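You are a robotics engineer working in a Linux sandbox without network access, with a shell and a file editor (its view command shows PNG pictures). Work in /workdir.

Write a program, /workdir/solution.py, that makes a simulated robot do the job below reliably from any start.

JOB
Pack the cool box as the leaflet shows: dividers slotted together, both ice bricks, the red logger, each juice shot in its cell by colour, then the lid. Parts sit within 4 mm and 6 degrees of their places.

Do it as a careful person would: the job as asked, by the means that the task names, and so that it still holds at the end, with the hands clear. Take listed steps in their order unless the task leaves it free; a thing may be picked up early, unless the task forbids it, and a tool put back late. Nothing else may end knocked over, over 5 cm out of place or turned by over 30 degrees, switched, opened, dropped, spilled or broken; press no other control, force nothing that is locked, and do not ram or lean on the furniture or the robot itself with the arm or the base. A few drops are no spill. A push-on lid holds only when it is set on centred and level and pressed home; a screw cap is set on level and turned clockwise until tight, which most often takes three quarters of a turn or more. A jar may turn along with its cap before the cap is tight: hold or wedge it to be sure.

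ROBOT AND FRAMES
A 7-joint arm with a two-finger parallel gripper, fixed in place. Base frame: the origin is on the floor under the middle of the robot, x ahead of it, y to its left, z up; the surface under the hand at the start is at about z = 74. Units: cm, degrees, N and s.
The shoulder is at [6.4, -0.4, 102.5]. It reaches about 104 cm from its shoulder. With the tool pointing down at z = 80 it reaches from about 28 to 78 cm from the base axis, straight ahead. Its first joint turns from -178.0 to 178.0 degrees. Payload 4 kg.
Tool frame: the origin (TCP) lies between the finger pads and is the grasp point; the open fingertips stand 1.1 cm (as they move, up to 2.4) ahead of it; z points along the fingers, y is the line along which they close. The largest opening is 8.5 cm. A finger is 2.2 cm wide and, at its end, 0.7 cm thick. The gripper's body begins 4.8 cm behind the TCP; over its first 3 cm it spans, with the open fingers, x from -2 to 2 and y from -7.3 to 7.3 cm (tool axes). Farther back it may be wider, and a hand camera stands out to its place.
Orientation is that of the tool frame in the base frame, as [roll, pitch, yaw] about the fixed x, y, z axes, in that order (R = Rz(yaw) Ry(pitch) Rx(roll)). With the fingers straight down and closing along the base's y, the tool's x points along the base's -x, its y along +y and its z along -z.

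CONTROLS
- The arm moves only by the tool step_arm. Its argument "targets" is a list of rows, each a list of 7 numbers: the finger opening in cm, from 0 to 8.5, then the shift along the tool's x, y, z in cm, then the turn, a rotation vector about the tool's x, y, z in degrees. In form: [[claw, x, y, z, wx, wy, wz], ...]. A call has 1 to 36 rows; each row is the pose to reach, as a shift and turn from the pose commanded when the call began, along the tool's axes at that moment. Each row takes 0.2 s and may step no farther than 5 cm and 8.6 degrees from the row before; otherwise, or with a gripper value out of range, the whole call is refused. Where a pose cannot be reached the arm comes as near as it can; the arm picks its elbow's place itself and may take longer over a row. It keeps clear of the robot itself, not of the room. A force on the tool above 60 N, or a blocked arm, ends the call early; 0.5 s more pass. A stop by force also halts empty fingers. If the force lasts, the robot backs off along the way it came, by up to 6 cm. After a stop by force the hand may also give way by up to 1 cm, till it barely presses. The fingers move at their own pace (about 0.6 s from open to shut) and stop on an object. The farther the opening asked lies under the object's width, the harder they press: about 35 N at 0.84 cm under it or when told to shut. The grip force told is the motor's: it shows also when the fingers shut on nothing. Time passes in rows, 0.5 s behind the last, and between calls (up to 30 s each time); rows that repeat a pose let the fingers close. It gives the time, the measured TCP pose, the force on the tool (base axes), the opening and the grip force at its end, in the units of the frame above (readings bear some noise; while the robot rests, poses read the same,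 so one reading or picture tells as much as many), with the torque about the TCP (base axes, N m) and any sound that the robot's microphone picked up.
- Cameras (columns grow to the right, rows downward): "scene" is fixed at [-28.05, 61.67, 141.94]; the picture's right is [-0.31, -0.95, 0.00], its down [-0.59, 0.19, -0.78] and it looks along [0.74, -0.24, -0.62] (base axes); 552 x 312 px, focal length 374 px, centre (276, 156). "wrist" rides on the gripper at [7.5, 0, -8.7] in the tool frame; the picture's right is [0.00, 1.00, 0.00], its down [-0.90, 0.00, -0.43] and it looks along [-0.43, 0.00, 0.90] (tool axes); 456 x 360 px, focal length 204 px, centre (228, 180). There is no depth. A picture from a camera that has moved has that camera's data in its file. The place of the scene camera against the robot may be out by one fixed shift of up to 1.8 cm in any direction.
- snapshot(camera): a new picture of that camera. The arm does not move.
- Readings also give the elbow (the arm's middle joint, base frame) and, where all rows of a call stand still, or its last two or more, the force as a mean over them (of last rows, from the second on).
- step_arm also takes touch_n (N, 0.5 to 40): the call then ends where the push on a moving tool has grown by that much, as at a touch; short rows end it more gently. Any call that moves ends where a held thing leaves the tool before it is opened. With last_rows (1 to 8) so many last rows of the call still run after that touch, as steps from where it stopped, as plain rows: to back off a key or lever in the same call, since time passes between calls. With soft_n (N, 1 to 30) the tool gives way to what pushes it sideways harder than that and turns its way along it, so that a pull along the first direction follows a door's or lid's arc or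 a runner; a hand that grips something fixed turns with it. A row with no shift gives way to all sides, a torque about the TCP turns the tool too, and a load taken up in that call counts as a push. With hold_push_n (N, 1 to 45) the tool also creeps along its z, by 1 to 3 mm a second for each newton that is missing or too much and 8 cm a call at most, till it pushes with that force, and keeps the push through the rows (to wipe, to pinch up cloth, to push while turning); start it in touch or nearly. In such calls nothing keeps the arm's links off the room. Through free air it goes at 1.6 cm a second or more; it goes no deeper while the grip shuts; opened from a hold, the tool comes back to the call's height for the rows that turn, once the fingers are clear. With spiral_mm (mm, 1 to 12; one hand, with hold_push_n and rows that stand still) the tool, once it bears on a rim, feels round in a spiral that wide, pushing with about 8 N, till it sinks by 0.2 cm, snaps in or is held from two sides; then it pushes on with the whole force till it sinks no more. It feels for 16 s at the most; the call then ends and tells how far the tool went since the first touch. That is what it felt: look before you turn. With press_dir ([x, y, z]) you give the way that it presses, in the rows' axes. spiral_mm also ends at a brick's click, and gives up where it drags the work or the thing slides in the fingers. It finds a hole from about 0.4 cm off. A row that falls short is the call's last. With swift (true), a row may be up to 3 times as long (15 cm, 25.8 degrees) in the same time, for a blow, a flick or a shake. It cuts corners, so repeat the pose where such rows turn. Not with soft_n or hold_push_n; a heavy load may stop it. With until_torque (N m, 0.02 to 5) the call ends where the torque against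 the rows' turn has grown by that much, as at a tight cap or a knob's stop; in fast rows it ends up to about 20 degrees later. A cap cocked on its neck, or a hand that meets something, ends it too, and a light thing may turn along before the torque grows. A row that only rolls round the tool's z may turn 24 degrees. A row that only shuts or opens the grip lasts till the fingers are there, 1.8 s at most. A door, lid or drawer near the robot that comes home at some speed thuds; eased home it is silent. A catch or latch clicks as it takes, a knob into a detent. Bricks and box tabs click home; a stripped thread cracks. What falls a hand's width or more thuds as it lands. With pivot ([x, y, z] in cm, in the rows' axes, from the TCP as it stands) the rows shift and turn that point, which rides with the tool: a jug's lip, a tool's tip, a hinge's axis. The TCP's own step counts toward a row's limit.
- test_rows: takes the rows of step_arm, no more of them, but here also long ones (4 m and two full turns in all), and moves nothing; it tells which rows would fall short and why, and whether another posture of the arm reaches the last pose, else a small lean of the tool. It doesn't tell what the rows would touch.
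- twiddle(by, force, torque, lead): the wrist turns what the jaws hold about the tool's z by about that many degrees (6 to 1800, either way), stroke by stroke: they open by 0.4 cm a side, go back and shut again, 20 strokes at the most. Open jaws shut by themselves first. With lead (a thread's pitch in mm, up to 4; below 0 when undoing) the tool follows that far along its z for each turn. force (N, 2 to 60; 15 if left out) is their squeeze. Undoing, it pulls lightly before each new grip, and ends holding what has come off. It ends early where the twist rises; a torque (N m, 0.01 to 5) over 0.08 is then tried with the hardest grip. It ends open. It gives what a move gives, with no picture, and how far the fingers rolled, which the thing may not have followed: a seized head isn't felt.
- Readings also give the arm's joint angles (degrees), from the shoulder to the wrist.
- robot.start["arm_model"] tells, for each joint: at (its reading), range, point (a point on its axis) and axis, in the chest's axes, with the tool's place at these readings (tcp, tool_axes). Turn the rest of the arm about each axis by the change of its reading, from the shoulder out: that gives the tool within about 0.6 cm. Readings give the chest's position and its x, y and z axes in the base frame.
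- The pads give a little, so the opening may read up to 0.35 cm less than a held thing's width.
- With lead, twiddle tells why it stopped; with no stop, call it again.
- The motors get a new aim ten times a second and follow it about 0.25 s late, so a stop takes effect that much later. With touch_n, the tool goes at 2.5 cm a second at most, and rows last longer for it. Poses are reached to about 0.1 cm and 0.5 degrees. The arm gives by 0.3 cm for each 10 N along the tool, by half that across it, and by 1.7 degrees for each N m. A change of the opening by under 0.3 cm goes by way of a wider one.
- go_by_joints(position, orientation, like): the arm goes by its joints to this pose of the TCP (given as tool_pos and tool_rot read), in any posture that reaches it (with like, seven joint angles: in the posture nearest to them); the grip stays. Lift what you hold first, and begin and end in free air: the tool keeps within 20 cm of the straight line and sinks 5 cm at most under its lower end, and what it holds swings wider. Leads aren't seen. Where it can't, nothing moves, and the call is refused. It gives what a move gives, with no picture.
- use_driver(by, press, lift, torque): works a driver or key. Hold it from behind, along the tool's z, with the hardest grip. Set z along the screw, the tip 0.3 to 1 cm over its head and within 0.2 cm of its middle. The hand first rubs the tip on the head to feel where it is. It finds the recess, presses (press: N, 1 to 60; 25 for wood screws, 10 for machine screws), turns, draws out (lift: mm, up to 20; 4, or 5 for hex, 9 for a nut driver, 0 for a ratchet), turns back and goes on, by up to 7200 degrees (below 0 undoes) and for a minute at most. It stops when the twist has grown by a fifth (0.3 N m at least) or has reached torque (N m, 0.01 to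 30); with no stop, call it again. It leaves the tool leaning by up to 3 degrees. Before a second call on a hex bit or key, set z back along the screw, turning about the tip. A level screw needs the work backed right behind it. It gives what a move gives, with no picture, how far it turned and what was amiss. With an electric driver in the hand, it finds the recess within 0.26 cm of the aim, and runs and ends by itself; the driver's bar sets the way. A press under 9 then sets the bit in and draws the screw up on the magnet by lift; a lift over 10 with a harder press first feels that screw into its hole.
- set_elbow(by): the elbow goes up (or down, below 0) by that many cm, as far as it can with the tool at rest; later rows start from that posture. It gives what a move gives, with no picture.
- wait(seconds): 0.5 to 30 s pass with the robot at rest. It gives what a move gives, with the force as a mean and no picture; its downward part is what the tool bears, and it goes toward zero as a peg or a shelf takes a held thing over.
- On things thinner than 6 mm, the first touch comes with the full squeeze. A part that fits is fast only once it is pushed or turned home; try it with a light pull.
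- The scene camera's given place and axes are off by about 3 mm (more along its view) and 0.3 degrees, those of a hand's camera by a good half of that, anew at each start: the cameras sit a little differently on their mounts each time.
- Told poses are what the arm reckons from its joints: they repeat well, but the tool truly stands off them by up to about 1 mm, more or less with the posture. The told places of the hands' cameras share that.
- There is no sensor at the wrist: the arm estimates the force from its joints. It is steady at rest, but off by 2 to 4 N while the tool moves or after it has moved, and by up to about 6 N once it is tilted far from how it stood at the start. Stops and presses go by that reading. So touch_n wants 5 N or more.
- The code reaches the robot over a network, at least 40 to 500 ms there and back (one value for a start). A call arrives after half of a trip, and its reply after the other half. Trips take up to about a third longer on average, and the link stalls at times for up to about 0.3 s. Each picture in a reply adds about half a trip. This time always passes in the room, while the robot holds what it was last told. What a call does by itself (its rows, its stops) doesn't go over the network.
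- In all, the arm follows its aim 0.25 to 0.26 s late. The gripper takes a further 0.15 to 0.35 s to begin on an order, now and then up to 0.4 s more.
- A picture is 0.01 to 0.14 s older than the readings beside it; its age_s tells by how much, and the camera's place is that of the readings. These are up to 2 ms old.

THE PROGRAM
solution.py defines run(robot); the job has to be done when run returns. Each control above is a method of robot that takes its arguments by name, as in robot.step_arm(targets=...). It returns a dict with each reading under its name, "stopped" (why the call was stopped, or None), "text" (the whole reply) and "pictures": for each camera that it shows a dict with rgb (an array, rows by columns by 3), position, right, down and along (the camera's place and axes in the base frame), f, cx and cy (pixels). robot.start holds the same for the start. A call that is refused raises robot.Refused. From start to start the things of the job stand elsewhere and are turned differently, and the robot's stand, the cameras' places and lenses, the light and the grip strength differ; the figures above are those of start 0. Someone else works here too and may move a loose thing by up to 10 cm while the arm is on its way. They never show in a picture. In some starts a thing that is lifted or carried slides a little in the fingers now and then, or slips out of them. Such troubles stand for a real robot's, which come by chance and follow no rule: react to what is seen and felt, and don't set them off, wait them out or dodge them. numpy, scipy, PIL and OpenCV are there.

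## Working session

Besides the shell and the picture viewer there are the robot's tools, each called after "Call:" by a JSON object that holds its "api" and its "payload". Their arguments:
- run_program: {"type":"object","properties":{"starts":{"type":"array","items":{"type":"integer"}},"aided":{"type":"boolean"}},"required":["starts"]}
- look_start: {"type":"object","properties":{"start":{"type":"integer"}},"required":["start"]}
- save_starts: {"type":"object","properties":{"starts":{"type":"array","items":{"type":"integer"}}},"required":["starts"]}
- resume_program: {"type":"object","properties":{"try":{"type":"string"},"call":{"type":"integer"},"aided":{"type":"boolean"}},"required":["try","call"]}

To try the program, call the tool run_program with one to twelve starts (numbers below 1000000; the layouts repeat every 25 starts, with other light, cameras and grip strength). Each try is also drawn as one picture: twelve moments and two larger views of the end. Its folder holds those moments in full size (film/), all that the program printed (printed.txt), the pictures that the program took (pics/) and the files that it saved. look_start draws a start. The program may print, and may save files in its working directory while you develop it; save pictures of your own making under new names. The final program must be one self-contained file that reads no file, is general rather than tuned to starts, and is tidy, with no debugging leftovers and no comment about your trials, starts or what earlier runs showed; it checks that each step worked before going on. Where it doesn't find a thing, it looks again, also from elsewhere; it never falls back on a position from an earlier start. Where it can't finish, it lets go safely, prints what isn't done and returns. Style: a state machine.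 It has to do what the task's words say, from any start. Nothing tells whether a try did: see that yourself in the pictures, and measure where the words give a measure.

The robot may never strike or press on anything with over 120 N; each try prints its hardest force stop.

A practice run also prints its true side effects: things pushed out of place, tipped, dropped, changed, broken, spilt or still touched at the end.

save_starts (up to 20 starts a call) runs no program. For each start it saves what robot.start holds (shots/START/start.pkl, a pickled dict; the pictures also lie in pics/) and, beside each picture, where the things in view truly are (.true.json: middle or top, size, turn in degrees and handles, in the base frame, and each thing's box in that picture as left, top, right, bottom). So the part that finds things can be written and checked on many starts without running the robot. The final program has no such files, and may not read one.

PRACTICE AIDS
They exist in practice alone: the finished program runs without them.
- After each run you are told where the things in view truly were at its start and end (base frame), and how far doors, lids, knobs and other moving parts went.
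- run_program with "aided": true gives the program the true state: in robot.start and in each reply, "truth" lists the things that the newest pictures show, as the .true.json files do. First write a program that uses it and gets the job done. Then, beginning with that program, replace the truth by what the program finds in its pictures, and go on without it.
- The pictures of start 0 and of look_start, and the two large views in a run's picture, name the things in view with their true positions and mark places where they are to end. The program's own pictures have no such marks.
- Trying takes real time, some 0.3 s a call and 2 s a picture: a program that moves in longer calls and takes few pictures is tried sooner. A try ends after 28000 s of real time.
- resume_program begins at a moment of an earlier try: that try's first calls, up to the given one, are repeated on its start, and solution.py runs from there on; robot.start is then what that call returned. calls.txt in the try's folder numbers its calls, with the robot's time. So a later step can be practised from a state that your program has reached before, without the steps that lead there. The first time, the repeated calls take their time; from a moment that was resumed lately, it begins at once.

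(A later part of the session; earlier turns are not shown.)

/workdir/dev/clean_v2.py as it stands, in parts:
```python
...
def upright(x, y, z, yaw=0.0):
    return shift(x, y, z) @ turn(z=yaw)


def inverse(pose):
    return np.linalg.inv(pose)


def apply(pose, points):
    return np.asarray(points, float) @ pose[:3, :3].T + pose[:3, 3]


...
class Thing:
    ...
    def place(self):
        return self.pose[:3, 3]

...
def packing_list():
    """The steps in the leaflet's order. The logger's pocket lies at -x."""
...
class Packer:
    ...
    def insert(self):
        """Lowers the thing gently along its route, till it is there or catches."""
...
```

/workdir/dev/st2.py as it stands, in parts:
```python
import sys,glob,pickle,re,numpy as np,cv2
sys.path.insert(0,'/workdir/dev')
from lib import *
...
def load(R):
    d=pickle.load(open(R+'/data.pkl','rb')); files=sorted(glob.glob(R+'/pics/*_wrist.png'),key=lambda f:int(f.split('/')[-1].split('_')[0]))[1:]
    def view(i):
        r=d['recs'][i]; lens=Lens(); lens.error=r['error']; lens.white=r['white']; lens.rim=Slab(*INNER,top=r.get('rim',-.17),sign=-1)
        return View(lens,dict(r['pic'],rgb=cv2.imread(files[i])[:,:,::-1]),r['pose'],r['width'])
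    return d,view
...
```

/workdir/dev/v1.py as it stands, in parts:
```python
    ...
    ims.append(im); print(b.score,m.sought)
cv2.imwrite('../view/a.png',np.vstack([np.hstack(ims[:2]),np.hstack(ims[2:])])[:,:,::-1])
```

Call:
{"api": "run_program", "payload": {"starts": [1000,1001,1002,1003,1004,1005,1006,1007,1008,1009,1010,1011]}}

```text
start 1000: the program ran to its end; ended at 860 s after 425 calls; force stops 0; side effects: none; picture: runs/058_start1000/film.png
truly, at the start (base frame, cm): white cool box middle [47.2, 42.0, 79.7], turned -114.0 degrees; white foam lid middle [40.3, 75.5, 76.1], turned -53.0 degrees; long card divider middle [24.7, 59.9, 77.9], turned -38.0 degrees; short card divider middle [18.0, 60.7, 77.9], turned -38.0 degrees; short card divider middle [27.0, 53.6, 77.9], turned -38.0 degrees; short card divider middle [15.8, 57.8, 77.9], turned -38.0 degrees; red temperature logger middle [27.8, 47.4, 78.9], turned 32.0 degrees; blue ice brick middle [70.7, 28.0, 78.8], turned -45.0 degrees; blue ice brick middle [75.0, 32.2, 78.8], turned -45.0 degrees; orange juice shot middle [63.5, 24.7, 78.6], turned -45.0 degrees; green juice shot middle [54.4, 23.6, 78.6], turned -8.0 degrees; green juice shot middle [67.5, 20.8, 78.6], turned 29.0 degrees; orange juice shot middle [66.3, 11.7, 78.6], turned 66.0 degrees; purple juice shot middle [58.4, 19.7, 78.6], turned 103.0 degrees; orange juice shot middle [62.4, 15.7, 78.6], turned 140.0 degrees; orange juice shot middle [59.5, 28.7, 78.6], turned 177.0 degrees
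truly, at the end (base frame, cm): white cool box middle [47.8, 42.7, 79.7], turned -113.0 degrees; white foam lid middle [47.8, 42.7, 86.8], turned -113.0 degrees; black divider rack middle [22.5, 57.1, 75.1], turned -38.0 degrees
The cool box is packed and shut.

start 1001: the program ran to its end; ended at 810 s after 380 calls; force stops 0; side effects: none; picture: runs/058_start1001/film.png
truly, at the start (base frame, cm): white cool box middle [38.8, 47.9, 79.7], turned -128.0 degrees; white foam lid middle [31.3, 80.3, 76.1], turned 36.0 degrees; long card divider middle [17.8, 67.1, 77.9], turned -39.0 degrees; short card divider middle [11.2, 68.0, 77.9], turned -39.0 degrees; short card divider middle [20.0, 60.7, 77.9], turned -39.0 degrees; short card divider middle [8.9, 65.2, 77.9], turned -39.0 degrees; red temperature logger middle [16.4, 58.6, 78.9], turned 75.0 degrees; blue ice brick middle [63.6, 35.1, 78.8], turned -45.0 degrees; blue ice brick middle [67.9, 39.3, 78.8], turned -45.0 degrees; orange juice shot middle [56.4, 31.8, 78.6], turned -45.0 degrees; green juice shot middle [45.8, 30.4, 78.6], turned 32.0 degrees; green juice shot middle [60.4, 27.9, 78.6], turned 29.0 degrees; orange juice shot middle [59.3, 18.8, 78.6], turned 66.0 degrees; purple juice shot middle [46.8, 20.8, 78.2], turned 83.0 degrees; orange juice shot middle [55.3, 22.8, 78.6], turned 140.0 degrees; orange juice shot middle [52.5, 35.8, 78.6], turned 177.0 degrees
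truly, at the end (base frame, cm): white cool box middle [38.8, 48.0, 79.7], turned -127.0 degrees; white foam lid middle [38.9, 47.9, 86.8], turned 53.0 degrees; black divider rack middle [15.6, 64.3, 75.1], turned -39.0 degrees; grey cold tray middle [60.2, 31.7, 74.8], turned -45.0 degrees
The cool box is packed and shut.

start 1002: the program ran to its end; ended at 783 s after 382 calls; force stops 0; side effects: none; picture: runs/058_start1002/film.png
truly, at the start (base frame, cm): white cool box middle [51.4, 51.3, 79.7], turned 48.0 degrees; white foam lid middle [39.2, 77.0, 76.1], turned 85.0 degrees; long card divider middle [24.8, 65.8, 77.9], turned -45.0 degrees; short card divider middle [18.2, 67.3, 77.9], turned -45.0 degrees; short card divider middle [26.3, 59.3, 77.9], turned -45.0 degrees; short card divider middle [15.7, 64.8, 77.9], turned -45.0 degrees; red temperature logger middle [29.1, 51.6, 78.1], turned -136.0 degrees; blue ice brick middle [70.7, 35.1, 78.8], turned -45.0 degrees; blue ice brick middle [75.0, 39.3, 78.8], turned -45.0 degrees; orange juice shot middle [63.5, 31.8, 78.6], turned -45.0 degrees; green juice shot middle [44.0, 32.4, 78.2], turned -84.0 degrees; green juice shot middle [67.5, 27.9, 78.6], turned 29.0 degrees; orange juice shot middle [56.3, 18.5, 78.2], turned 72.0 degrees; purple juice shot middle [58.4, 26.7, 78.6], turned 103.0 degrees; orange juice shot middle [62.4, 22.8, 78.6], turned 140.0 degrees; orange juice shot middle [59.5, 35.8, 78.6], turned 177.0 degrees
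truly, at the end (base frame, cm): white cool box middle [51.6, 51.5, 79.7], turned 48.0 degrees; white foam lid middle [51.5, 51.5, 86.8], turned 48.0 degrees; grey cold tray middle [67.3, 31.7, 74.8], turned -45.0 degrees
The cool box is packed and shut.

start 1003: the program ran to its end; ended at 693 s after 384 calls; force stops 0; side effects: none; picture: runs/058_start1003/film.png
truly, at the start (base frame, cm): white cool box middle [51.0, 49.6, 79.7], turned 40.0 degrees; white foam lid middle [38.4, 77.7, 76.1], turned -169.0 degrees; long card divider middle [21.2, 63.9, 77.9], turned -45.0 degrees; short card divider middle [14.6, 65.3, 77.9], turned -45.0 degrees; short card divider middle [22.7, 57.3, 77.9], turned -45.0 degrees; short card divider middle [12.1, 62.7, 77.9], turned -45.0 degrees; red temperature logger middle [29.8, 47.5, 78.1], turned 147.0 degrees; blue ice brick middle [67.2, 31.5, 78.8], turned -45.0 degrees; blue ice brick middle [71.4, 35.8, 78.8], turned -45.0 degrees; orange juice shot middle [60.0, 28.3, 78.6], turned -45.0 degrees; green juice shot middle [47.9, 19.7, 78.2], turned -70.0 degrees; green juice shot middle [63.9, 24.3, 78.6], turned 29.0 degrees; orange juice shot middle [65.2, 9.1, 78.2], turned -41.0 degrees; purple juice shot middle [54.9, 23.2, 78.6], turned 103.0 degrees; orange juice shot middle [58.8, 19.2, 78.6], turned 140.0 degrees; orange juice shot middle [56.0, 32.2, 78.6], turned 177.0 degrees
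truly, at the end (base frame, cm): white cool box middle [51.2, 49.6, 79.7], turned 40.0 degrees; white foam lid middle [51.2, 49.6, 86.8], turned -140.0 degrees; grey cold tray middle [63.8, 28.1, 74.8], turned -45.0 degrees
The cool box is packed and shut.

start 1004: the program ran to its end; ended at 714 s after 383 calls; force stops 0; side effects: none; picture: runs/058_start1004/film.png
truly, at the start (base frame, cm): white cool box middle [47.5, 49.1, 79.7], turned 144.0 degrees; white foam lid middle [29.9, 70.3, 76.1], turned -51.0 degrees; long card divider middle [17.7, 58.8, 77.9], turned -45.0 degrees; short card divider middle [11.2, 60.2, 77.9], turned -45.0 degrees; short card divider middle [19.2, 52.2, 77.9], turned -45.0 degrees; short card divider middle [8.6, 57.7, 77.9], turned -45.0 degrees; red temperature logger middle [27.6, 44.3, 78.1], turned -58.0 degrees; blue ice brick middle [63.6, 28.0, 78.8], turned -45.0 degrees; blue ice brick middle [67.9, 32.2, 78.8], turned -45.0 degrees; orange juice shot middle [56.4, 24.7, 78.6], turned -45.0 degrees; green juice shot middle [47.4, 23.6, 78.6], turned -8.0 degrees; green juice shot middle [59.5, 19.8, 78.6], turned -122.0 degrees; orange juice shot middle [54.4, 6.5, 78.2], turned -69.0 degrees; purple juice shot middle [39.6, 26.7, 78.2], turned -100.0 degrees; orange juice shot middle [55.3, 15.7, 78.6], turned 140.0 degrees; orange juice shot middle [52.5, 28.7, 78.6], turned 177.0 degrees
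truly, at the end (base frame, cm): white cool box middle [47.5, 49.2, 79.7], turned 144.0 degrees; white foam lid middle [47.4, 49.1, 86.8], turned 144.0 degrees; cool box leaflet middle [71.7, 71.2, 87.3], turned -37.0 degrees; grey cold tray middle [60.2, 24.6, 74.8], turned -45.0 degrees
The cool box is packed and shut.

start 1005: the program ran to its end; ended at 733 s after 396 calls; force stops 0; side effects: none; picture: runs/058_start1005/film.png
truly, at the start (base frame, cm): white cool box middle [48.8, 43.1, 79.7], turned -129.0 degrees; white foam lid middle [39.5, 69.7, 76.1], turned 50.0 degrees; long card divider middle [24.8, 58.8, 77.9], turned -45.0 degrees; short card divider middle [18.2, 60.2, 77.9], turned -45.0 degrees; short card divider middle [26.3, 52.2, 77.9], turned -45.0 degrees; short card divider middle [15.7, 57.7, 77.9], turned -45.0 degrees; red temperature logger middle [34.1, 46.7, 78.1], turned -102.0 degrees; blue ice brick middle [70.7, 28.0, 78.8], turned -45.0 degrees; blue ice brick middle [75.0, 32.2, 78.8], turned -45.0 degrees; orange juice shot middle [63.5, 24.7, 78.6], turned -45.0 degrees; green juice shot middle [54.4, 23.6, 78.6], turned -8.0 degrees; green juice shot middle [67.5, 20.8, 78.6], turned 29.0 degrees; orange juice shot middle [75.3, 6.2, 78.2], turned -61.0 degrees; purple juice shot middle [58.4, 19.7, 78.6], turned 103.0 degrees; orange juice shot middle [54.9, 12.7, 78.2], turned 98.0 degrees; orange juice shot middle [59.5, 28.7, 78.6], turned 177.0 degrees
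truly, at the end (base frame, cm): white cool box middle [48.9, 43.3, 79.7], turned -129.0 degrees; white foam lid middle [48.8, 43.2, 86.8], turned 51.0 degrees; black divider rack middle [22.3, 56.2, 75.1], turned -45.0 degrees; grey cold tray middle [67.3, 24.6, 74.8], turned -45.0 degrees
The cool box is packed and shut.

start 1006: the program ran to its end; ended at 786 s after 403 calls; force stops 0; side effects: none; picture: runs/058_start1006/film.png
truly, at the start (base frame, cm): white cool box middle [50.4, 42.2, 79.7], turned 42.0 degrees; white foam lid middle [37.2, 69.9, 76.1], turned 79.0 degrees; long card divider middle [20.7, 54.3, 77.9], turned -52.0 degrees; short card divider middle [14.4, 56.6, 77.9], turned -52.0 degrees; short card divider middle [21.4, 47.6, 77.9], turned -52.0 degrees; short card divider middle [11.5, 54.4, 77.9], turned -52.0 degrees; red temperature logger middle [28.0, 34.3, 78.1], turned -15.0 degrees; blue ice brick middle [67.2, 24.5, 78.8], turned -45.0 degrees; blue ice brick middle [71.4, 28.7, 78.8], turned -45.0 degrees; orange juice shot middle [60.0, 21.2, 78.6], turned -45.0 degrees; green juice shot middle [52.0, 20.2, 78.6], turned -120.0 degrees; green juice shot middle [63.9, 17.3, 78.6], turned 29.0 degrees; orange juice shot middle [75.0, 1.7, 78.2], turned -147.0 degrees; purple juice shot middle [48.2, 12.7, 78.2], turned -163.0 degrees; orange juice shot middle [55.3, 5.2, 78.2], turned 87.0 degrees; orange juice shot middle [56.0, 25.2, 78.6], turned 177.0 degrees
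truly, at the end (base frame, cm): white cool box middle [50.6, 42.4, 79.7], turned 42.0 degrees; white foam lid middle [50.6, 42.3, 86.8], turned 42.0 degrees; grey cold tray middle [63.8, 21.1, 74.8], turned -45.0 degrees
The cool box is packed and shut.

start 1007: the program ran to its end; ended at 750 s after 398 calls; force stops 0; side effects: none; picture: runs/058_start1007/film.png
truly, at the start (base frame, cm): white cool box middle [50.4, 42.0, 79.7], turned 51.0 degrees; white foam lid middle [34.1, 65.0, 76.1], turned 147.0 degrees; long card divider middle [21.1, 56.3, 77.9], turned -40.0 degrees; short card divider middle [14.4, 57.2, 77.9], turned -40.0 degrees; short card divider middle [23.2, 49.9, 77.9], turned -40.0 degrees; short card divider middle [12.1, 54.5, 77.9], turned -40.0 degrees; red temperature logger middle [34.4, 34.4, 78.1], turned -174.0 degrees; blue ice brick middle [66.1, 24.2, 78.8], turned -46.0 degrees; blue ice brick middle [70.4, 28.3, 78.8], turned -46.0 degrees; orange juice shot middle [58.9, 21.0, 78.6], turned -46.0 degrees; green juice shot middle [49.8, 20.0, 78.6], turned -9.0 degrees; green juice shot middle [64.4, 14.0, 78.6], turned -52.0 degrees; orange juice shot middle [77.8, 3.3, 78.2], turned -37.0 degrees; purple juice shot middle [53.7, 16.0, 78.6], turned 102.0 degrees; orange juice shot middle [57.6, 12.0, 78.6], turned 139.0 degrees; orange juice shot middle [55.0, 25.0, 78.6], turned 176.0 degrees
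truly, at the end (base frame, cm): white cool box middle [50.7, 42.0, 79.7], turned 51.0 degrees; white foam lid middle [50.7, 42.0, 86.8], turned 51.0 degrees; grey cold tray middle [62.7, 20.8, 74.8], turned -46.0 degrees
The cool box is packed and shut.

start 1008: the program ran to its end; ended at 696 s after 381 calls; force stops 0; side effects: none; picture: runs/058_start1008/film.png
truly, at the start (base frame, cm): white cool box middle [57.3, 42.9, 79.7], turned 28.0 degrees; white foam lid middle [40.4, 61.6, 76.1], turned 54.0 degrees; long card divider middle [22.9, 51.0, 77.9], turned -48.0 degrees; short card divider middle [16.4, 52.9, 77.9], turned -48.0 degrees; short card divider middle [24.0, 44.4, 77.9], turned -48.0 degrees; short card divider middle [13.7, 50.5, 77.9], turned -48.0 degrees; red temperature logger middle [32.9, 35.2, 78.1], turned 93.0 degrees; blue ice brick middle [70.7, 20.9, 78.8], turned -45.0 degrees; blue ice brick middle [75.0, 25.2, 78.8], turned -45.0 degrees; orange juice shot middle [63.5, 17.7, 78.6], turned -45.0 degrees; green juice shot middle [54.4, 16.5, 78.6], turned -8.0 degrees; green juice shot middle [66.6, 8.9, 78.6], turned 2.0 degrees; orange juice shot middle [77.9, -5.1, 78.2], turned -6.0 degrees; purple juice shot middle [58.4, 12.6, 78.6], turned 103.0 degrees; orange juice shot middle [57.7, 2.8, 78.2], turned -52.0 degrees; orange juice shot middle [60.2, 23.1, 78.6], turned -108.0 degrees
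truly, at the end (base frame, cm): white cool box middle [57.5, 43.0, 79.7], turned 28.0 degrees; white foam lid middle [57.5, 42.9, 86.8], turned 28.0 degrees; grey cold tray middle [67.3, 17.5, 74.8], turned -45.0 degrees
The cool box is packed and shut.

start 1009: the program ran to its end; ended at 687 s after 383 calls; force stops 0; side effects: none; picture: runs/058_start1009/film.png
truly, at the start (base frame, cm): white cool box middle [54.9, 46.6, 79.7], turned 49.0 degrees; white foam lid middle [39.4, 69.1, 76.1], turned -51.0 degrees; long card divider middle [23.3, 58.0, 77.9], turned -44.0 degrees; short card divider middle [16.7, 59.3, 77.9], turned -44.0 degrees; short card divider middle [24.9, 51.4, 77.9], turned -44.0 degrees; short card divider middle [14.2, 56.7, 77.9], turned -44.0 degrees; red temperature logger middle [34.2, 41.8, 78.1], turned 95.0 degrees; blue ice brick middle [70.7, 28.0, 78.8], turned -45.0 degrees; blue ice brick middle [75.0, 32.2, 78.8], turned -45.0 degrees; orange juice shot middle [66.1, 25.7, 78.6], turned 63.0 degrees; green juice shot middle [50.8, 17.5, 78.2], turned 8.0 degrees; green juice shot middle [68.2, 18.2, 78.6], turned -37.0 degrees; orange juice shot middle [65.3, 10.4, 78.6], turned 114.0 degrees; purple juice shot middle [58.4, 19.7, 78.6], turned 103.0 degrees; orange juice shot middle [60.0, 6.5, 78.2], turned 16.0 degrees; orange juice shot middle [59.5, 28.7, 78.6], turned 177.0 degrees
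truly, at the end (base frame, cm): white cool box middle [55.0, 46.7, 79.7], turned 49.0 degrees; white foam lid middle [54.9, 46.7, 86.8], turned -131.0 degrees; grey cold tray middle [67.3, 24.6, 74.8], turned -45.0 degrees; cool box leaflet middle [74.2, 69.2, 87.3], turned -53.0 degrees
The cool box is packed and shut.

start 1010: the program ran to its end; ended at 761 s after 381 calls; force stops 0; side effects: none; picture: runs/058_start1010/film.png
truly, at the start (base frame, cm): white cool box middle [57.7, 50.0, 79.7], turned 35.0 degrees; white foam lid middle [45.7, 75.1, 76.1], turned 117.0 degrees; long card divider middle [28.3, 60.1, 77.9], turned -48.0 degrees; short card divider middle [21.8, 62.0, 77.9], turned -48.0 degrees; short card divider middle [29.4, 53.5, 77.9], turned -48.0 degrees; short card divider middle [19.1, 59.6, 77.9], turned -48.0 degrees; red temperature logger middle [40.5, 39.2, 78.1], turned -55.0 degrees; blue ice brick middle [74.2, 31.5, 78.8], turned -45.0 degrees; blue ice brick middle [78.5, 35.8, 78.8], turned -45.0 degrees; orange juice shot middle [67.0, 28.3, 78.6], turned -45.0 degrees; green juice shot middle [48.1, 34.5, 78.2], turned -59.0 degrees; green juice shot middle [71.0, 24.3, 78.6], turned 29.0 degrees; orange juice shot middle [71.2, 14.9, 78.6], turned -160.0 degrees; purple juice shot middle [54.6, 19.8, 78.2], turned -121.0 degrees; orange juice shot middle [61.2, 13.5, 78.2], turned -164.0 degrees; orange juice shot middle [63.1, 32.2, 78.6], turned 177.0 degrees
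truly, at the end (base frame, cm): white cool box middle [57.9, 50.3, 79.7], turned 35.0 degrees; white foam lid middle [57.8, 50.4, 86.8], turned 35.0 degrees; grey cold tray middle [70.9, 28.1, 74.8], turned -45.0 degrees
The cool box is packed and shut.

start 1011: the program ran to its end; ended at 714 s after 386 calls; force stops 0; side effects: none; picture: runs/058_start1011/film.png
truly, at the start (base frame, cm): white cool box middle [55.5, 39.3, 79.7], turned 45.0 degrees; white foam lid middle [38.2, 65.9, 76.1], turned 58.0 degrees; long card divider middle [28.0, 50.4, 77.9], turned -39.0 degrees; short card divider middle [21.3, 51.2, 77.9], turned -39.0 degrees; short card divider middle [30.2, 44.0, 77.9], turned -39.0 degrees; short card divider middle [19.1, 48.4, 77.9], turned -39.0 degrees; red temperature logger middle [32.1, 29.6, 78.1], turned 116.0 degrees; blue ice brick middle [70.7, 20.9, 78.8], turned -45.0 degrees; blue ice brick middle [75.0, 25.2, 78.8], turned -45.0 degrees; orange juice shot middle [63.5, 17.7, 78.6], turned -45.0 degrees; green juice shot middle [40.3, 23.3, 78.2], turned -61.0 degrees; green juice shot middle [67.5, 13.7, 78.6], turned 29.0 degrees; orange juice shot middle [60.4, -0.1, 78.2], turned 6.0 degrees; purple juice shot middle [58.4, 12.6, 78.6], turned 103.0 degrees; orange juice shot middle [63.4, 7.0, 78.6], turned -156.0 degrees; orange juice shot middle [59.4, 22.5, 78.6], turned 17.0 degrees
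truly, at the end (base frame, cm): white cool box middle [55.6, 39.5, 79.7], turned 45.0 degrees; white foam lid middle [55.5, 39.5, 86.8], turned 45.0 degrees; grey cold tray middle [67.3, 17.5, 74.8], turned -45.0 degrees; black divider rack middle [25.7, 47.6, 75.1], turned -39.0 degrees
The cool box is packed and shut.
```

View /workdir/runs/058_start1000/film.png

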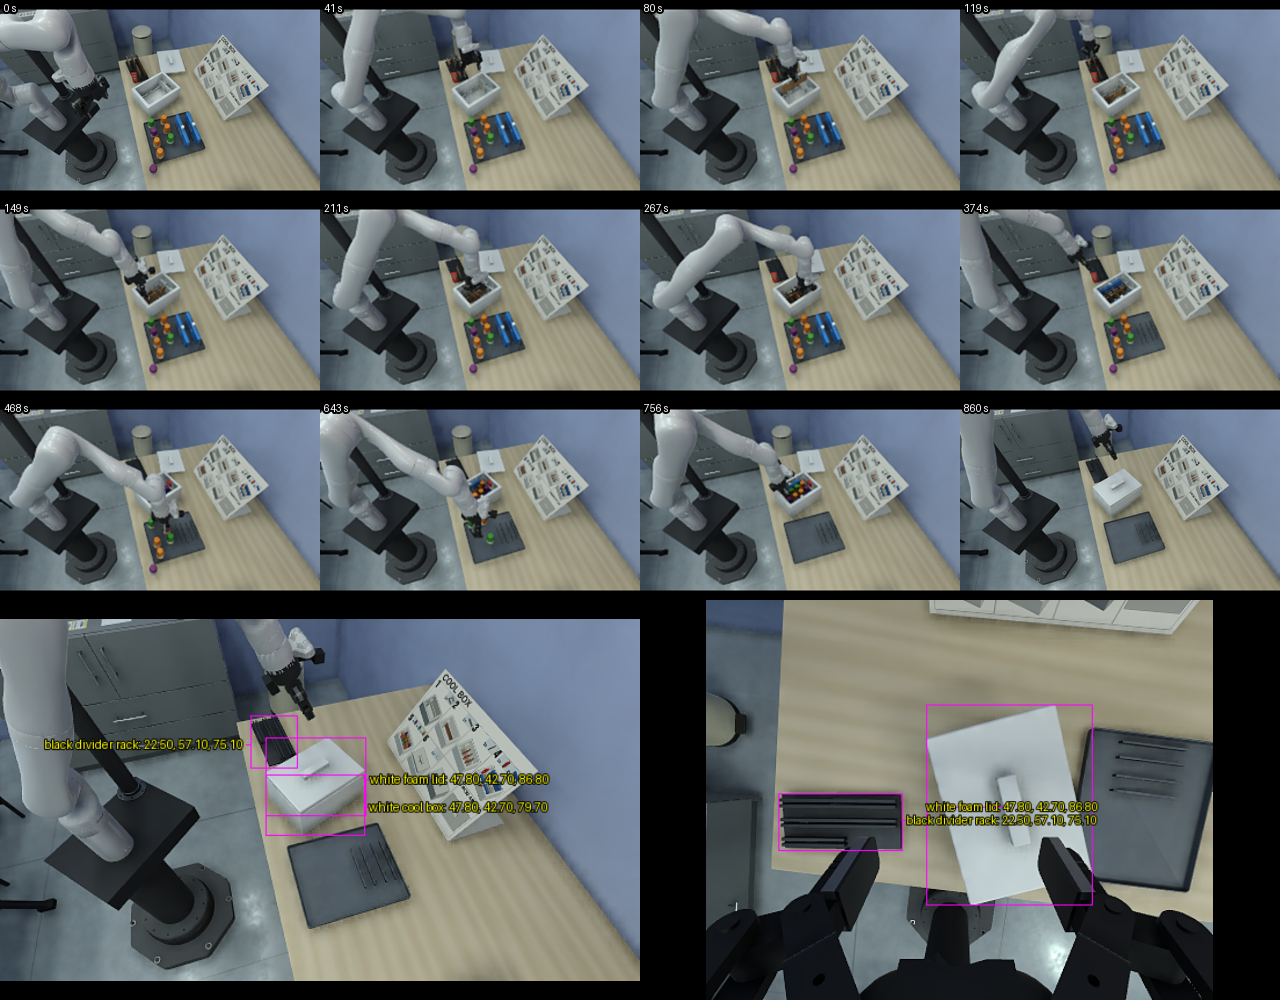

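```bash
cd /workdir; ls runs/058_start1000; ls runs/058_start1000/pics | tail -24; ls runs/058_start1000/pics | wc -l; tail -45 runs/058_start1000/calls.txt | cut -c1-200; cat runs/058_start1000/printed.txt; cat dev/log.py; cat dev/mt.py; df -h /workdir | tail -1
```

```text
calls.txt
film
film.png
pics
printed.txt
solution.py
414_wrist.json
414_wrist.png
420_wrist.json
420_wrist.png
430_wrist.json
430_wrist.png
432_wrist.json
432_wrist.png
434_wrist.json
434_wrist.png
437_wrist.json
437_wrist.png
446_wrist.json
446_wrist.png
450_wrist.json
450_wrist.png
453_wrist.json
453_wrist.png
459_wrist.json
459_wrist.png
473_wrist.json
473_wrist.png
475_wrist.json
475_wrist.png
194
381 762.7 s snapshot
382 764.9 s step_arm
383 765.2 s snapshot
384 768.6 s step_arm
385 768.9 s snapshot
386 773.9 s step_arm
387 777.0 s step_arm
388 777.3 s snapshot
389 779.0 s step_arm
390 782.8 s step_arm
391 785.0 s step_arm
392 787.0 s step_arm
393 788.5 s step_arm
394 790.9 s step_arm
395 792.2 s step_arm
396 795.4 s step_arm
397 795.7 s snapshot
398 800.7 s step_arm
399 802.5 s step_arm
400 802.8 s snapshot
401 808.2 s step_arm
402 811.4 s step_arm
403 811.7 s snapshot
404 813.6 s step_arm
405 817.4 s step_arm
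406 819.5 s step_arm
407 821.2 s step_arm
408 826.8 s step_arm
409 827.1 s snapshot
410 828.5 s step_arm
411 836.5 s step_arm
412 838.1 s step_arm
413 840.2 s step_arm
414 842.0 s step_arm
415 843.4 s step_arm
416 844.8 s step_arm
417 846.1 s step_arm
418 847.1 s step_arm
419 848.5 s step_arm
420 850.1 s step_arm
421 852.4 s step_arm
422 852.8 s snapshot
423 855.1 s step_arm
424 855.4 s snapshot
425 859.6 s step_arm
The cool box is packed and shut.
# ---- dev logging
import pickle,time,traceback,os
np.set_printoptions(precision=2,suppress=True,linewidth=200)
_NAMES={'cool box':BOX,'lid':LID,'long':LONG_CARD,'short':SHORT_CARD,'brick':BRICK,'logger':LOGGER,'orange':SHOTS[ORANGE],'green':SHOTS[GREEN],'purple':SHOTS[PURPLE]}
def _kind(n):
    for k,v in _NAMES.items():
        if k in n: return v
def _pack(t): return t and (t.kind.name,t.pose,t.score,t.kind is not _kind(t.kind.name))
def _unpack(t): return t and Thing(_kind(t[0]).lying if t[3:] and t[3] else _kind(t[0]),t[1],t[2])
RESUME=None; STOP=16
def tilt_of(pose): return math.degrees(math.acos(min(1.0, abs(pose[2, 2]))))
def inject(p,state,k,S): return state
def run(robot):
    log=open('log.txt','w'); recs=[]; cps=[]; S=dict(n=0,truth=[],state='',known=[])
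    def P(*x): print(*x,file=log,flush=True)
    def both(*x): P(*x); print(*x)
    old=RESUME and pickle.load(open(f'/workdir/runs/{RESUME[0]}/data.pkl','rb'))
    class Spy:
        start={**old['start'],**robot.start} if old else robot.start; Refused=robot.Refused
        def __getattr__(self,name):
            def call(**k):
                S['n']+=1; r=getattr(robot,name)(**k)
                if name=='snapshot':
                    S['truth']=r.get('truth',[]); a=p.arm
                    recs.append(dict(call=S['n'],name=S['state'],step=idx(),pic={k:v for k,v in r['pictures']['wrist'].items() if k!='rgb'},pose=a.pose,aim=a.aim,width=a.width,truth=S['truth'],grasp=p.grasp,box=p.box and p.box.pose,thing=p.thing and p.thing.pose,error=p.lens.error,white=p.lens.white,rim=p.lens.rim.top))
                else:
                    S['t']=r['t']; S['last']={k:v for k,v in r.items() if k not in('pictures','truth')}
                    if r['stopped'] or r.get('sound') or np.linalg.norm(r['force'])>12:
                        P('    call',S['n'],(r['stopped'] or '')[:60],np.array(r['force']),r['grip_width'],r.get('sound') or '')
                    S['fmax']=max(S.get('fmax',0),np.linalg.norm(r['force']))
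                extra=set(r)-{'stopped','text','t','tool_pos','tool_rot','force','ft_torque','grip_width','finger_force','joint angles','elbow','chest position','chest axes','truth','pictures','mean force',"joints allow a turn about the tool's z of"}
                extra={k for k in extra if not k.startswith('stop')}
                if extra and name!='snapshot': P('    extra',S['n'],{k:r[k] for k in extra}); notes.append(f'X{S["n"]}:'+str(sorted(extra))[2:14])
                return r
            return call
    def vs_truth(t,frame=None):
        c=apply(t.pose,[0,0,-t.kind.height/2]); T=[u for u in S['truth'] if _kind(u['name']) is t.kind]
        if not T: return ''
        u=min(T,key=lambda u:np.linalg.norm(c-u['centre'])); R=(t.pose if frame is None else frame)[:3,:3]
        return f"err{R.T@(c-u['centre'])} yaw{0 if t.kind.round else wrap(yaw_of(t.pose)-u['yaw'],180):.1f} tilt{tilt_of(t.pose):.1f}/{u['tilt']}"
    g=globals(); fit0,search0=g['fit'],g['search']
    def fit1(views,thing,*a,**k):
        r=fit0(views,thing,*a,**k); d=inverse(thing.pose)@r.pose
        P(f'      fit {r.kind.name[:9]} {r.score:.2f} d{d[:3,3]}{rotation_vector(d)}',vs_truth(r)); return r
    def search1(views,kind,*a,**k):
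        r=search0(views,kind,*a,**k); P(f'      search {kind.name[:9]}',*[f'{t.score:.2f}{t.place[:2]}' for t in r]); return r
    g['fit'],g['search']=fit1,search1
    hl=Packer.height_left
    def hl1(self,tool): S['left']=hl(self,tool); return S['left']
    Packer.height_left=hl1
    notes=[]; state=State.SURVEY; t0=time.time()
    if old:
        c=[c for c in old['cps'] if c['call']==RESUME[1]][-1]; Spy.start={**Spy.start,**c['last']}
    p=Packer(Spy()); ALL=S['all']=list(p.steps)
    def idx(): return ALL.index(p.steps[0]) if p.steps else 16
    if old:
        state=State[c['state']]; p.steps=[ALL[i] for i in c['steps']] if 'steps' in c else p.steps[c['step']:]; p.width=c.get('width',p.step.width); p.box,p.thing=_unpack(c['box']),_unpack(c['thing']); p.things=[p.thing if t is c['thing'] or np.array_equal(t[1],c['thing'][1]) else _unpack(t) for t in c['things']]
        p.planned,p.grasp,p.tries,p.catches,p.lens.error,p.lens.white,p.arm.aim,p.arm.opening=c['rest']; S['n']=c['call']; p.lens.rim=Slab(*INNER,top=c.get('rim',-.15),sign=-1)
    try:
        while state is not State.END:
            st=p.steps[0] if p.steps else None; k=idx(); n0=S['n']
            if k>STOP: break
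            cps.append(dict(call=n0,state=state.name,step=k,steps=[ALL.index(s) for s in p.steps],width=p.width,rim=p.lens.rim.top,box=_pack(p.box),thing=_pack(p.thing),things=[_pack(t) for t in p.things],last=S.get('last',{}),rest=(p.planned,p.grasp,p.tries,p.catches,p.lens.error,p.lens.white,p.arm.aim,p.arm.opening)))
            state=inject(p,state,k,S); st=p.steps[0] if p.steps else None; k=idx(); S['state']=state.name.lower()
            P(f"{state.name} {k} {st.kind.name if st else ''} call {n0} t {S.get('t')}")
            exp=p.thing and p.thing.place
            new=p.enter(state)
            if state is State.LOCATE and new is State.AIM and np.linalg.norm(p.thing.place-exp)>1.5: notes.append(f'{k}:moved{np.linalg.norm(p.thing.place-exp):.0f}')
            if state is State.INSPECT:
                S['true']=None; P('    inspect ->',new.name,p.thing.middle,round(p.thing.score,2),'angle',round(math.degrees(math.acos(min(1,p.thing.pose[2,2])))),vs_truth(p.thing))
            if state is State.TAKE_UP: P('    take',round(p.width,2),p.arm.width,p.arm.squeeze,p.arm.force,'tool tilt',round(tilt_of(p.arm.pose)))
            if state in(State.SET_UP,State.SIDLE): P('    joints',p.arm.joints,'tool tilt',round(tilt_of(p.arm.pose)))
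            if state in(State.AIM,State.RESEAT):
                T=[u for u in S['truth'] if _kind(u['name']) is st.kind and np.linalg.norm((u['centre']-p.thing.place)[:2])<1.5]; S['true']=T and T[0]
            if state is State.PICK and S.get('true'): S['rel']=apply(inverse(p.arm.pose),S['true']['centre']); S['up']=p.arm.pose[2,:3].copy()
            elif state is State.PICK: S['rel']=None
            if state is State.ALIGN and S.get('rel') is not None:
                c=apply(p.arm.pose,S['rel']); T=[u for u in S['truth'] if _kind(u['name']) is st.kind and np.linalg.norm(u['centre']-c)<3]
                if T:
                    d=(p.arm.pose@turn(y=-tilt_of(p.grasp))@DOWN)[:3,:3].T@(T[0]['centre']-c); dt=T[0]['tilt']-math.degrees(math.acos(min(1,(p.arm.pose[:3,:3]@S['up'])[2]))); P('    slide',d,round(dt,1))
                    if np.linalg.norm(d)>.3 or abs(dt)>2.5: notes.append(f'{k}:slid{np.linalg.norm(d):.1f}/{dt:.0f}')
                    S['rel']=apply(inverse(p.arm.pose),T[0]['centre'])
            B=[u for u in S['truth'] if u['name']=='white cool box']
            for u in S['truth']:
                if u['name'] in('white cool box','grey cold tray','black divider rack','cool box leaflet'):
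                    c0=S.setdefault(u['name'],np.array(u['centre']))
                    if np.linalg.norm(c0-u['centre'])>0.9: notes.append(f"{k}:SHOVED {u['name'][-4:]} {np.linalg.norm(c0-u['centre']):.1f}"); S[u['name']]=np.array(u['centre'])
            if B and p.box: B=upright(*B[0]['centre'][:2],85.4,yaw_of(p.box.pose)+wrap(B[0]['yaw']-yaw_of(p.box.pose),180))
            else: B=None
            if state is State.CHECK and len(p.steps)==1 and k<15 and B is not None:
                worst=[]
                for j,q in enumerate(packing_list()[:15]):
                    Q=B@q.place; c=apply(Q,[0,0,-q.kind.height/2]); T=[u for u in S['truth'] if _kind(u['name']) is q.kind and np.linalg.norm(u['centre']-c)<2]
                    if T:
                        d=B[:3,:3].T@(T[0]['centre']-c); a=0 if q.kind.round else wrap(T[0]['yaw']-yaw_of(Q),180); P('    final',j,d,round(a),T[0]['tilt']); worst.append((round(float(np.linalg.norm(d)),2),max(abs(round(a)),T[0]['tilt']),j))
                if worst: notes.append(f'final n{len(worst)} pos{max(worst)} ang{max(worst,key=lambda w:w[1])}')
            if state is State.PICK and new is State.CARRY: P('    width',p.arm.width,'tilt',round(tilt_of(p.grasp)),'roll',round(p.arm.roll(p.arm.pose)),'lean',round(tilt_of(p.held),1))
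            if state is State.ALIGN: P('    held',vs_truth(Thing(st.kind,p.held),p.box.pose),'w',p.arm.width)
            if state is State.INSERT:
                P(f'    left {S["left"]:.2f}',p.arm.force,'lean',round(tilt_of(p.held),1))
                if new not in(State.RELEASE,State.PRESS): notes.append(f'{k}:catch{S["left"]:.1f}')
                S['left0']=S['left']
            if state is State.PRESS: notes.append(f'press{S["left0"]:.2f}>{S["left"]:.2f}')
            if state is State.DRAW: P('    draw',p.arm.pose[:3,3],p.arm.joints)
            if state is State.CHECK:
                m=inverse(p.box.pose@st.place)@p.thing.pose; P('    seen',k,m[:3,3],round(yaw_of(m),1))
                if B is not None: P('    placed',vs_truth(Thing(st.kind,B@st.place),B))
            if S.get('lost') and S['truth'] and state in(State.LOCATE,State.CHECK):
                T=min([u for u in S['truth'] if _kind(u['name']) is st.kind] or [None],key=lambda u:u and np.linalg.norm(u['centre']-S['lost'][0])); notes.append(T and f"(now {np.linalg.norm((T['centre']-S['lost'][0])[:2]):.1f} off, tilt {T['tilt']})"); S['lost']=None
            if state is State.CARRY and not p.holds(): S['lost']=[p.thing.place]
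            nxt={State.SURVEY:State.CHOOSE,State.LOCATE:State.AIM,State.AIM:State.PICK,State.PICK:State.CARRY,State.CARRY:State.ALIGN,State.ALIGN:State.INSERT,State.RELEASE:State.CHECK,State.CHECK:State.CHOOSE}
            if nxt.get(state,new) is not new or new in(State.SURVEY,State.PUT_BACK,State.INSPECT) or state is State.INSPECT: notes.append(f'{k}:{state.name}>{new.name}@{S["n"]}')
            state=new
    except Exception:
        both(traceback.format_exc()[-700:])
    finally:
        both('notes',*[n for n in notes if 'slid0' not in n][:45],'| t',S.get('t'),'calls',S['n'],'fmax',round(S.get('fmax',0)))
        pickle.dump(dict(start={k:v for k,v in Spy.start.items() if k!='pictures'},recs=recs,cps=cps),open('data.pkl','wb'))
import sys,cv2,numpy as np,pickle
# usage: mt.py out scale cols files...
out=sys.argv[1]; sc=float(sys.argv[2]); cols=int(sys.argv[3]); ims=[]
for f in sys.argv[4:]:
    if f.endswith('.pkl'):
        d=pickle.load(open(f,'rb')); d=d.get('pictures',d); im=(list(d.values())[0] if 'rgb' not in d else d)['rgb'][:,:,::-1].copy()
    else: im=cv2.imread(f)
    im=cv2.resize(im,None,fx=sc,fy=sc,interpolation=cv2.INTER_CUBIC if sc>1 else cv2.INTER_AREA)
    cv2.putText(im,f.split('/')[-1][:-4],(5,15),0,0.5,(0,255,255),1); ims.append(im)
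H=max(i.shape[0] for i in ims);W=max(i.shape[1] for i in ims)
ims=[cv2.copyMakeBorder(i,0,H-i.shape[0],0,W-i.shape[1],0) for i in ims]
while len(ims)%cols: ims.append(ims[0]*0)
cv2.imwrite(out,np.vstack([np.hstack(ims[i:i+cols]) for i in range(0,len(ims),cols)]))
/dev/vda        252G  6.4G   75G   8% /
```

```bash
cd /workdir; cat > dev/z1.py <<'E'
# last open-box picture of unaided tries, with the leaflet's places drawn from the true box pose
import sys,glob,json,re,cv2,numpy as np
sys.path.insert(0,'/workdir/dev')
import clean_v2 as L
def view(f):
    j=json.load(open(f[:-3]+'json')); j['rgb']=cv2.imread(f)[:,:,::-1]; return j
def proj(j,P):
    d=np.asarray(P)-j['position']; z=d@j['along']; return np.stack([d@j['right']/z*j['f']+j['cx']-.5,d@j['down']/z*j['f']+j['cy']-.5],-1)
ims=[]
for arg in sys.argv[1:]:
    run,x,y,yaw=arg.split(','); B=L.upright(float(x),float(y),85.4,float(yaw))
    fs=sorted(glob.glob(f'runs/*_start{run}/pics/*_wrist.png'))
    for f in fs[::-1]:
        j=view(f); d=L.apply(L.inverse(B),j['position'])
        if abs(d[2]-19.6)<.6 and np.hypot(*d[:2])<14: break
    g=np.stack(np.meshgrid(np.arange(-13,13,.06),np.arange(10,-10,-.06)),-1); P=L.apply(B,np.dstack([g,np.full(g.shape[:2],1.6+8.5-11.4)]))
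    im=cv2.remap(j['rgb'][:,:,::-1].copy(),proj(j,P).astype(np.float32),None,cv2.INTER_CUBIC)
    for s in L.packing_list()[6:15]:
        c=s.place[:2,3]; cv2.drawMarker(im,(int((c[0]+13)/.06),int((10-c[1])/.06)),(255,255,255),cv2.MARKER_CROSS,13,1)
    cv2.putText(im,f'{run} {f[-13:-10]}',(5,15),0,.5,(0,0,0),2); ims.append(im)
while len(ims)%3: ims.append(ims[0]*0)
cv2.imwrite('view/a.png',np.vstack([np.hstack(ims[i:i+3]) for i in range(0,len(ims),3)]))
E
python3 dev/z1.py 1000,47.8,42.7,-113 1001,38.8,48.0,-127 1002,51.6,51.5,48 1003,51.2,49.6,40 1004,47.5,49.2,144 1005,48.9,43.3,-129 1006,50.6,42.4,42 1007,50.7,42.0,51 1008,57.5,43.0,28 1009,55.0,46.7,49 1010,57.9,50.3,35 1011,55.6,39.5,45
```

```text
(no output)
```

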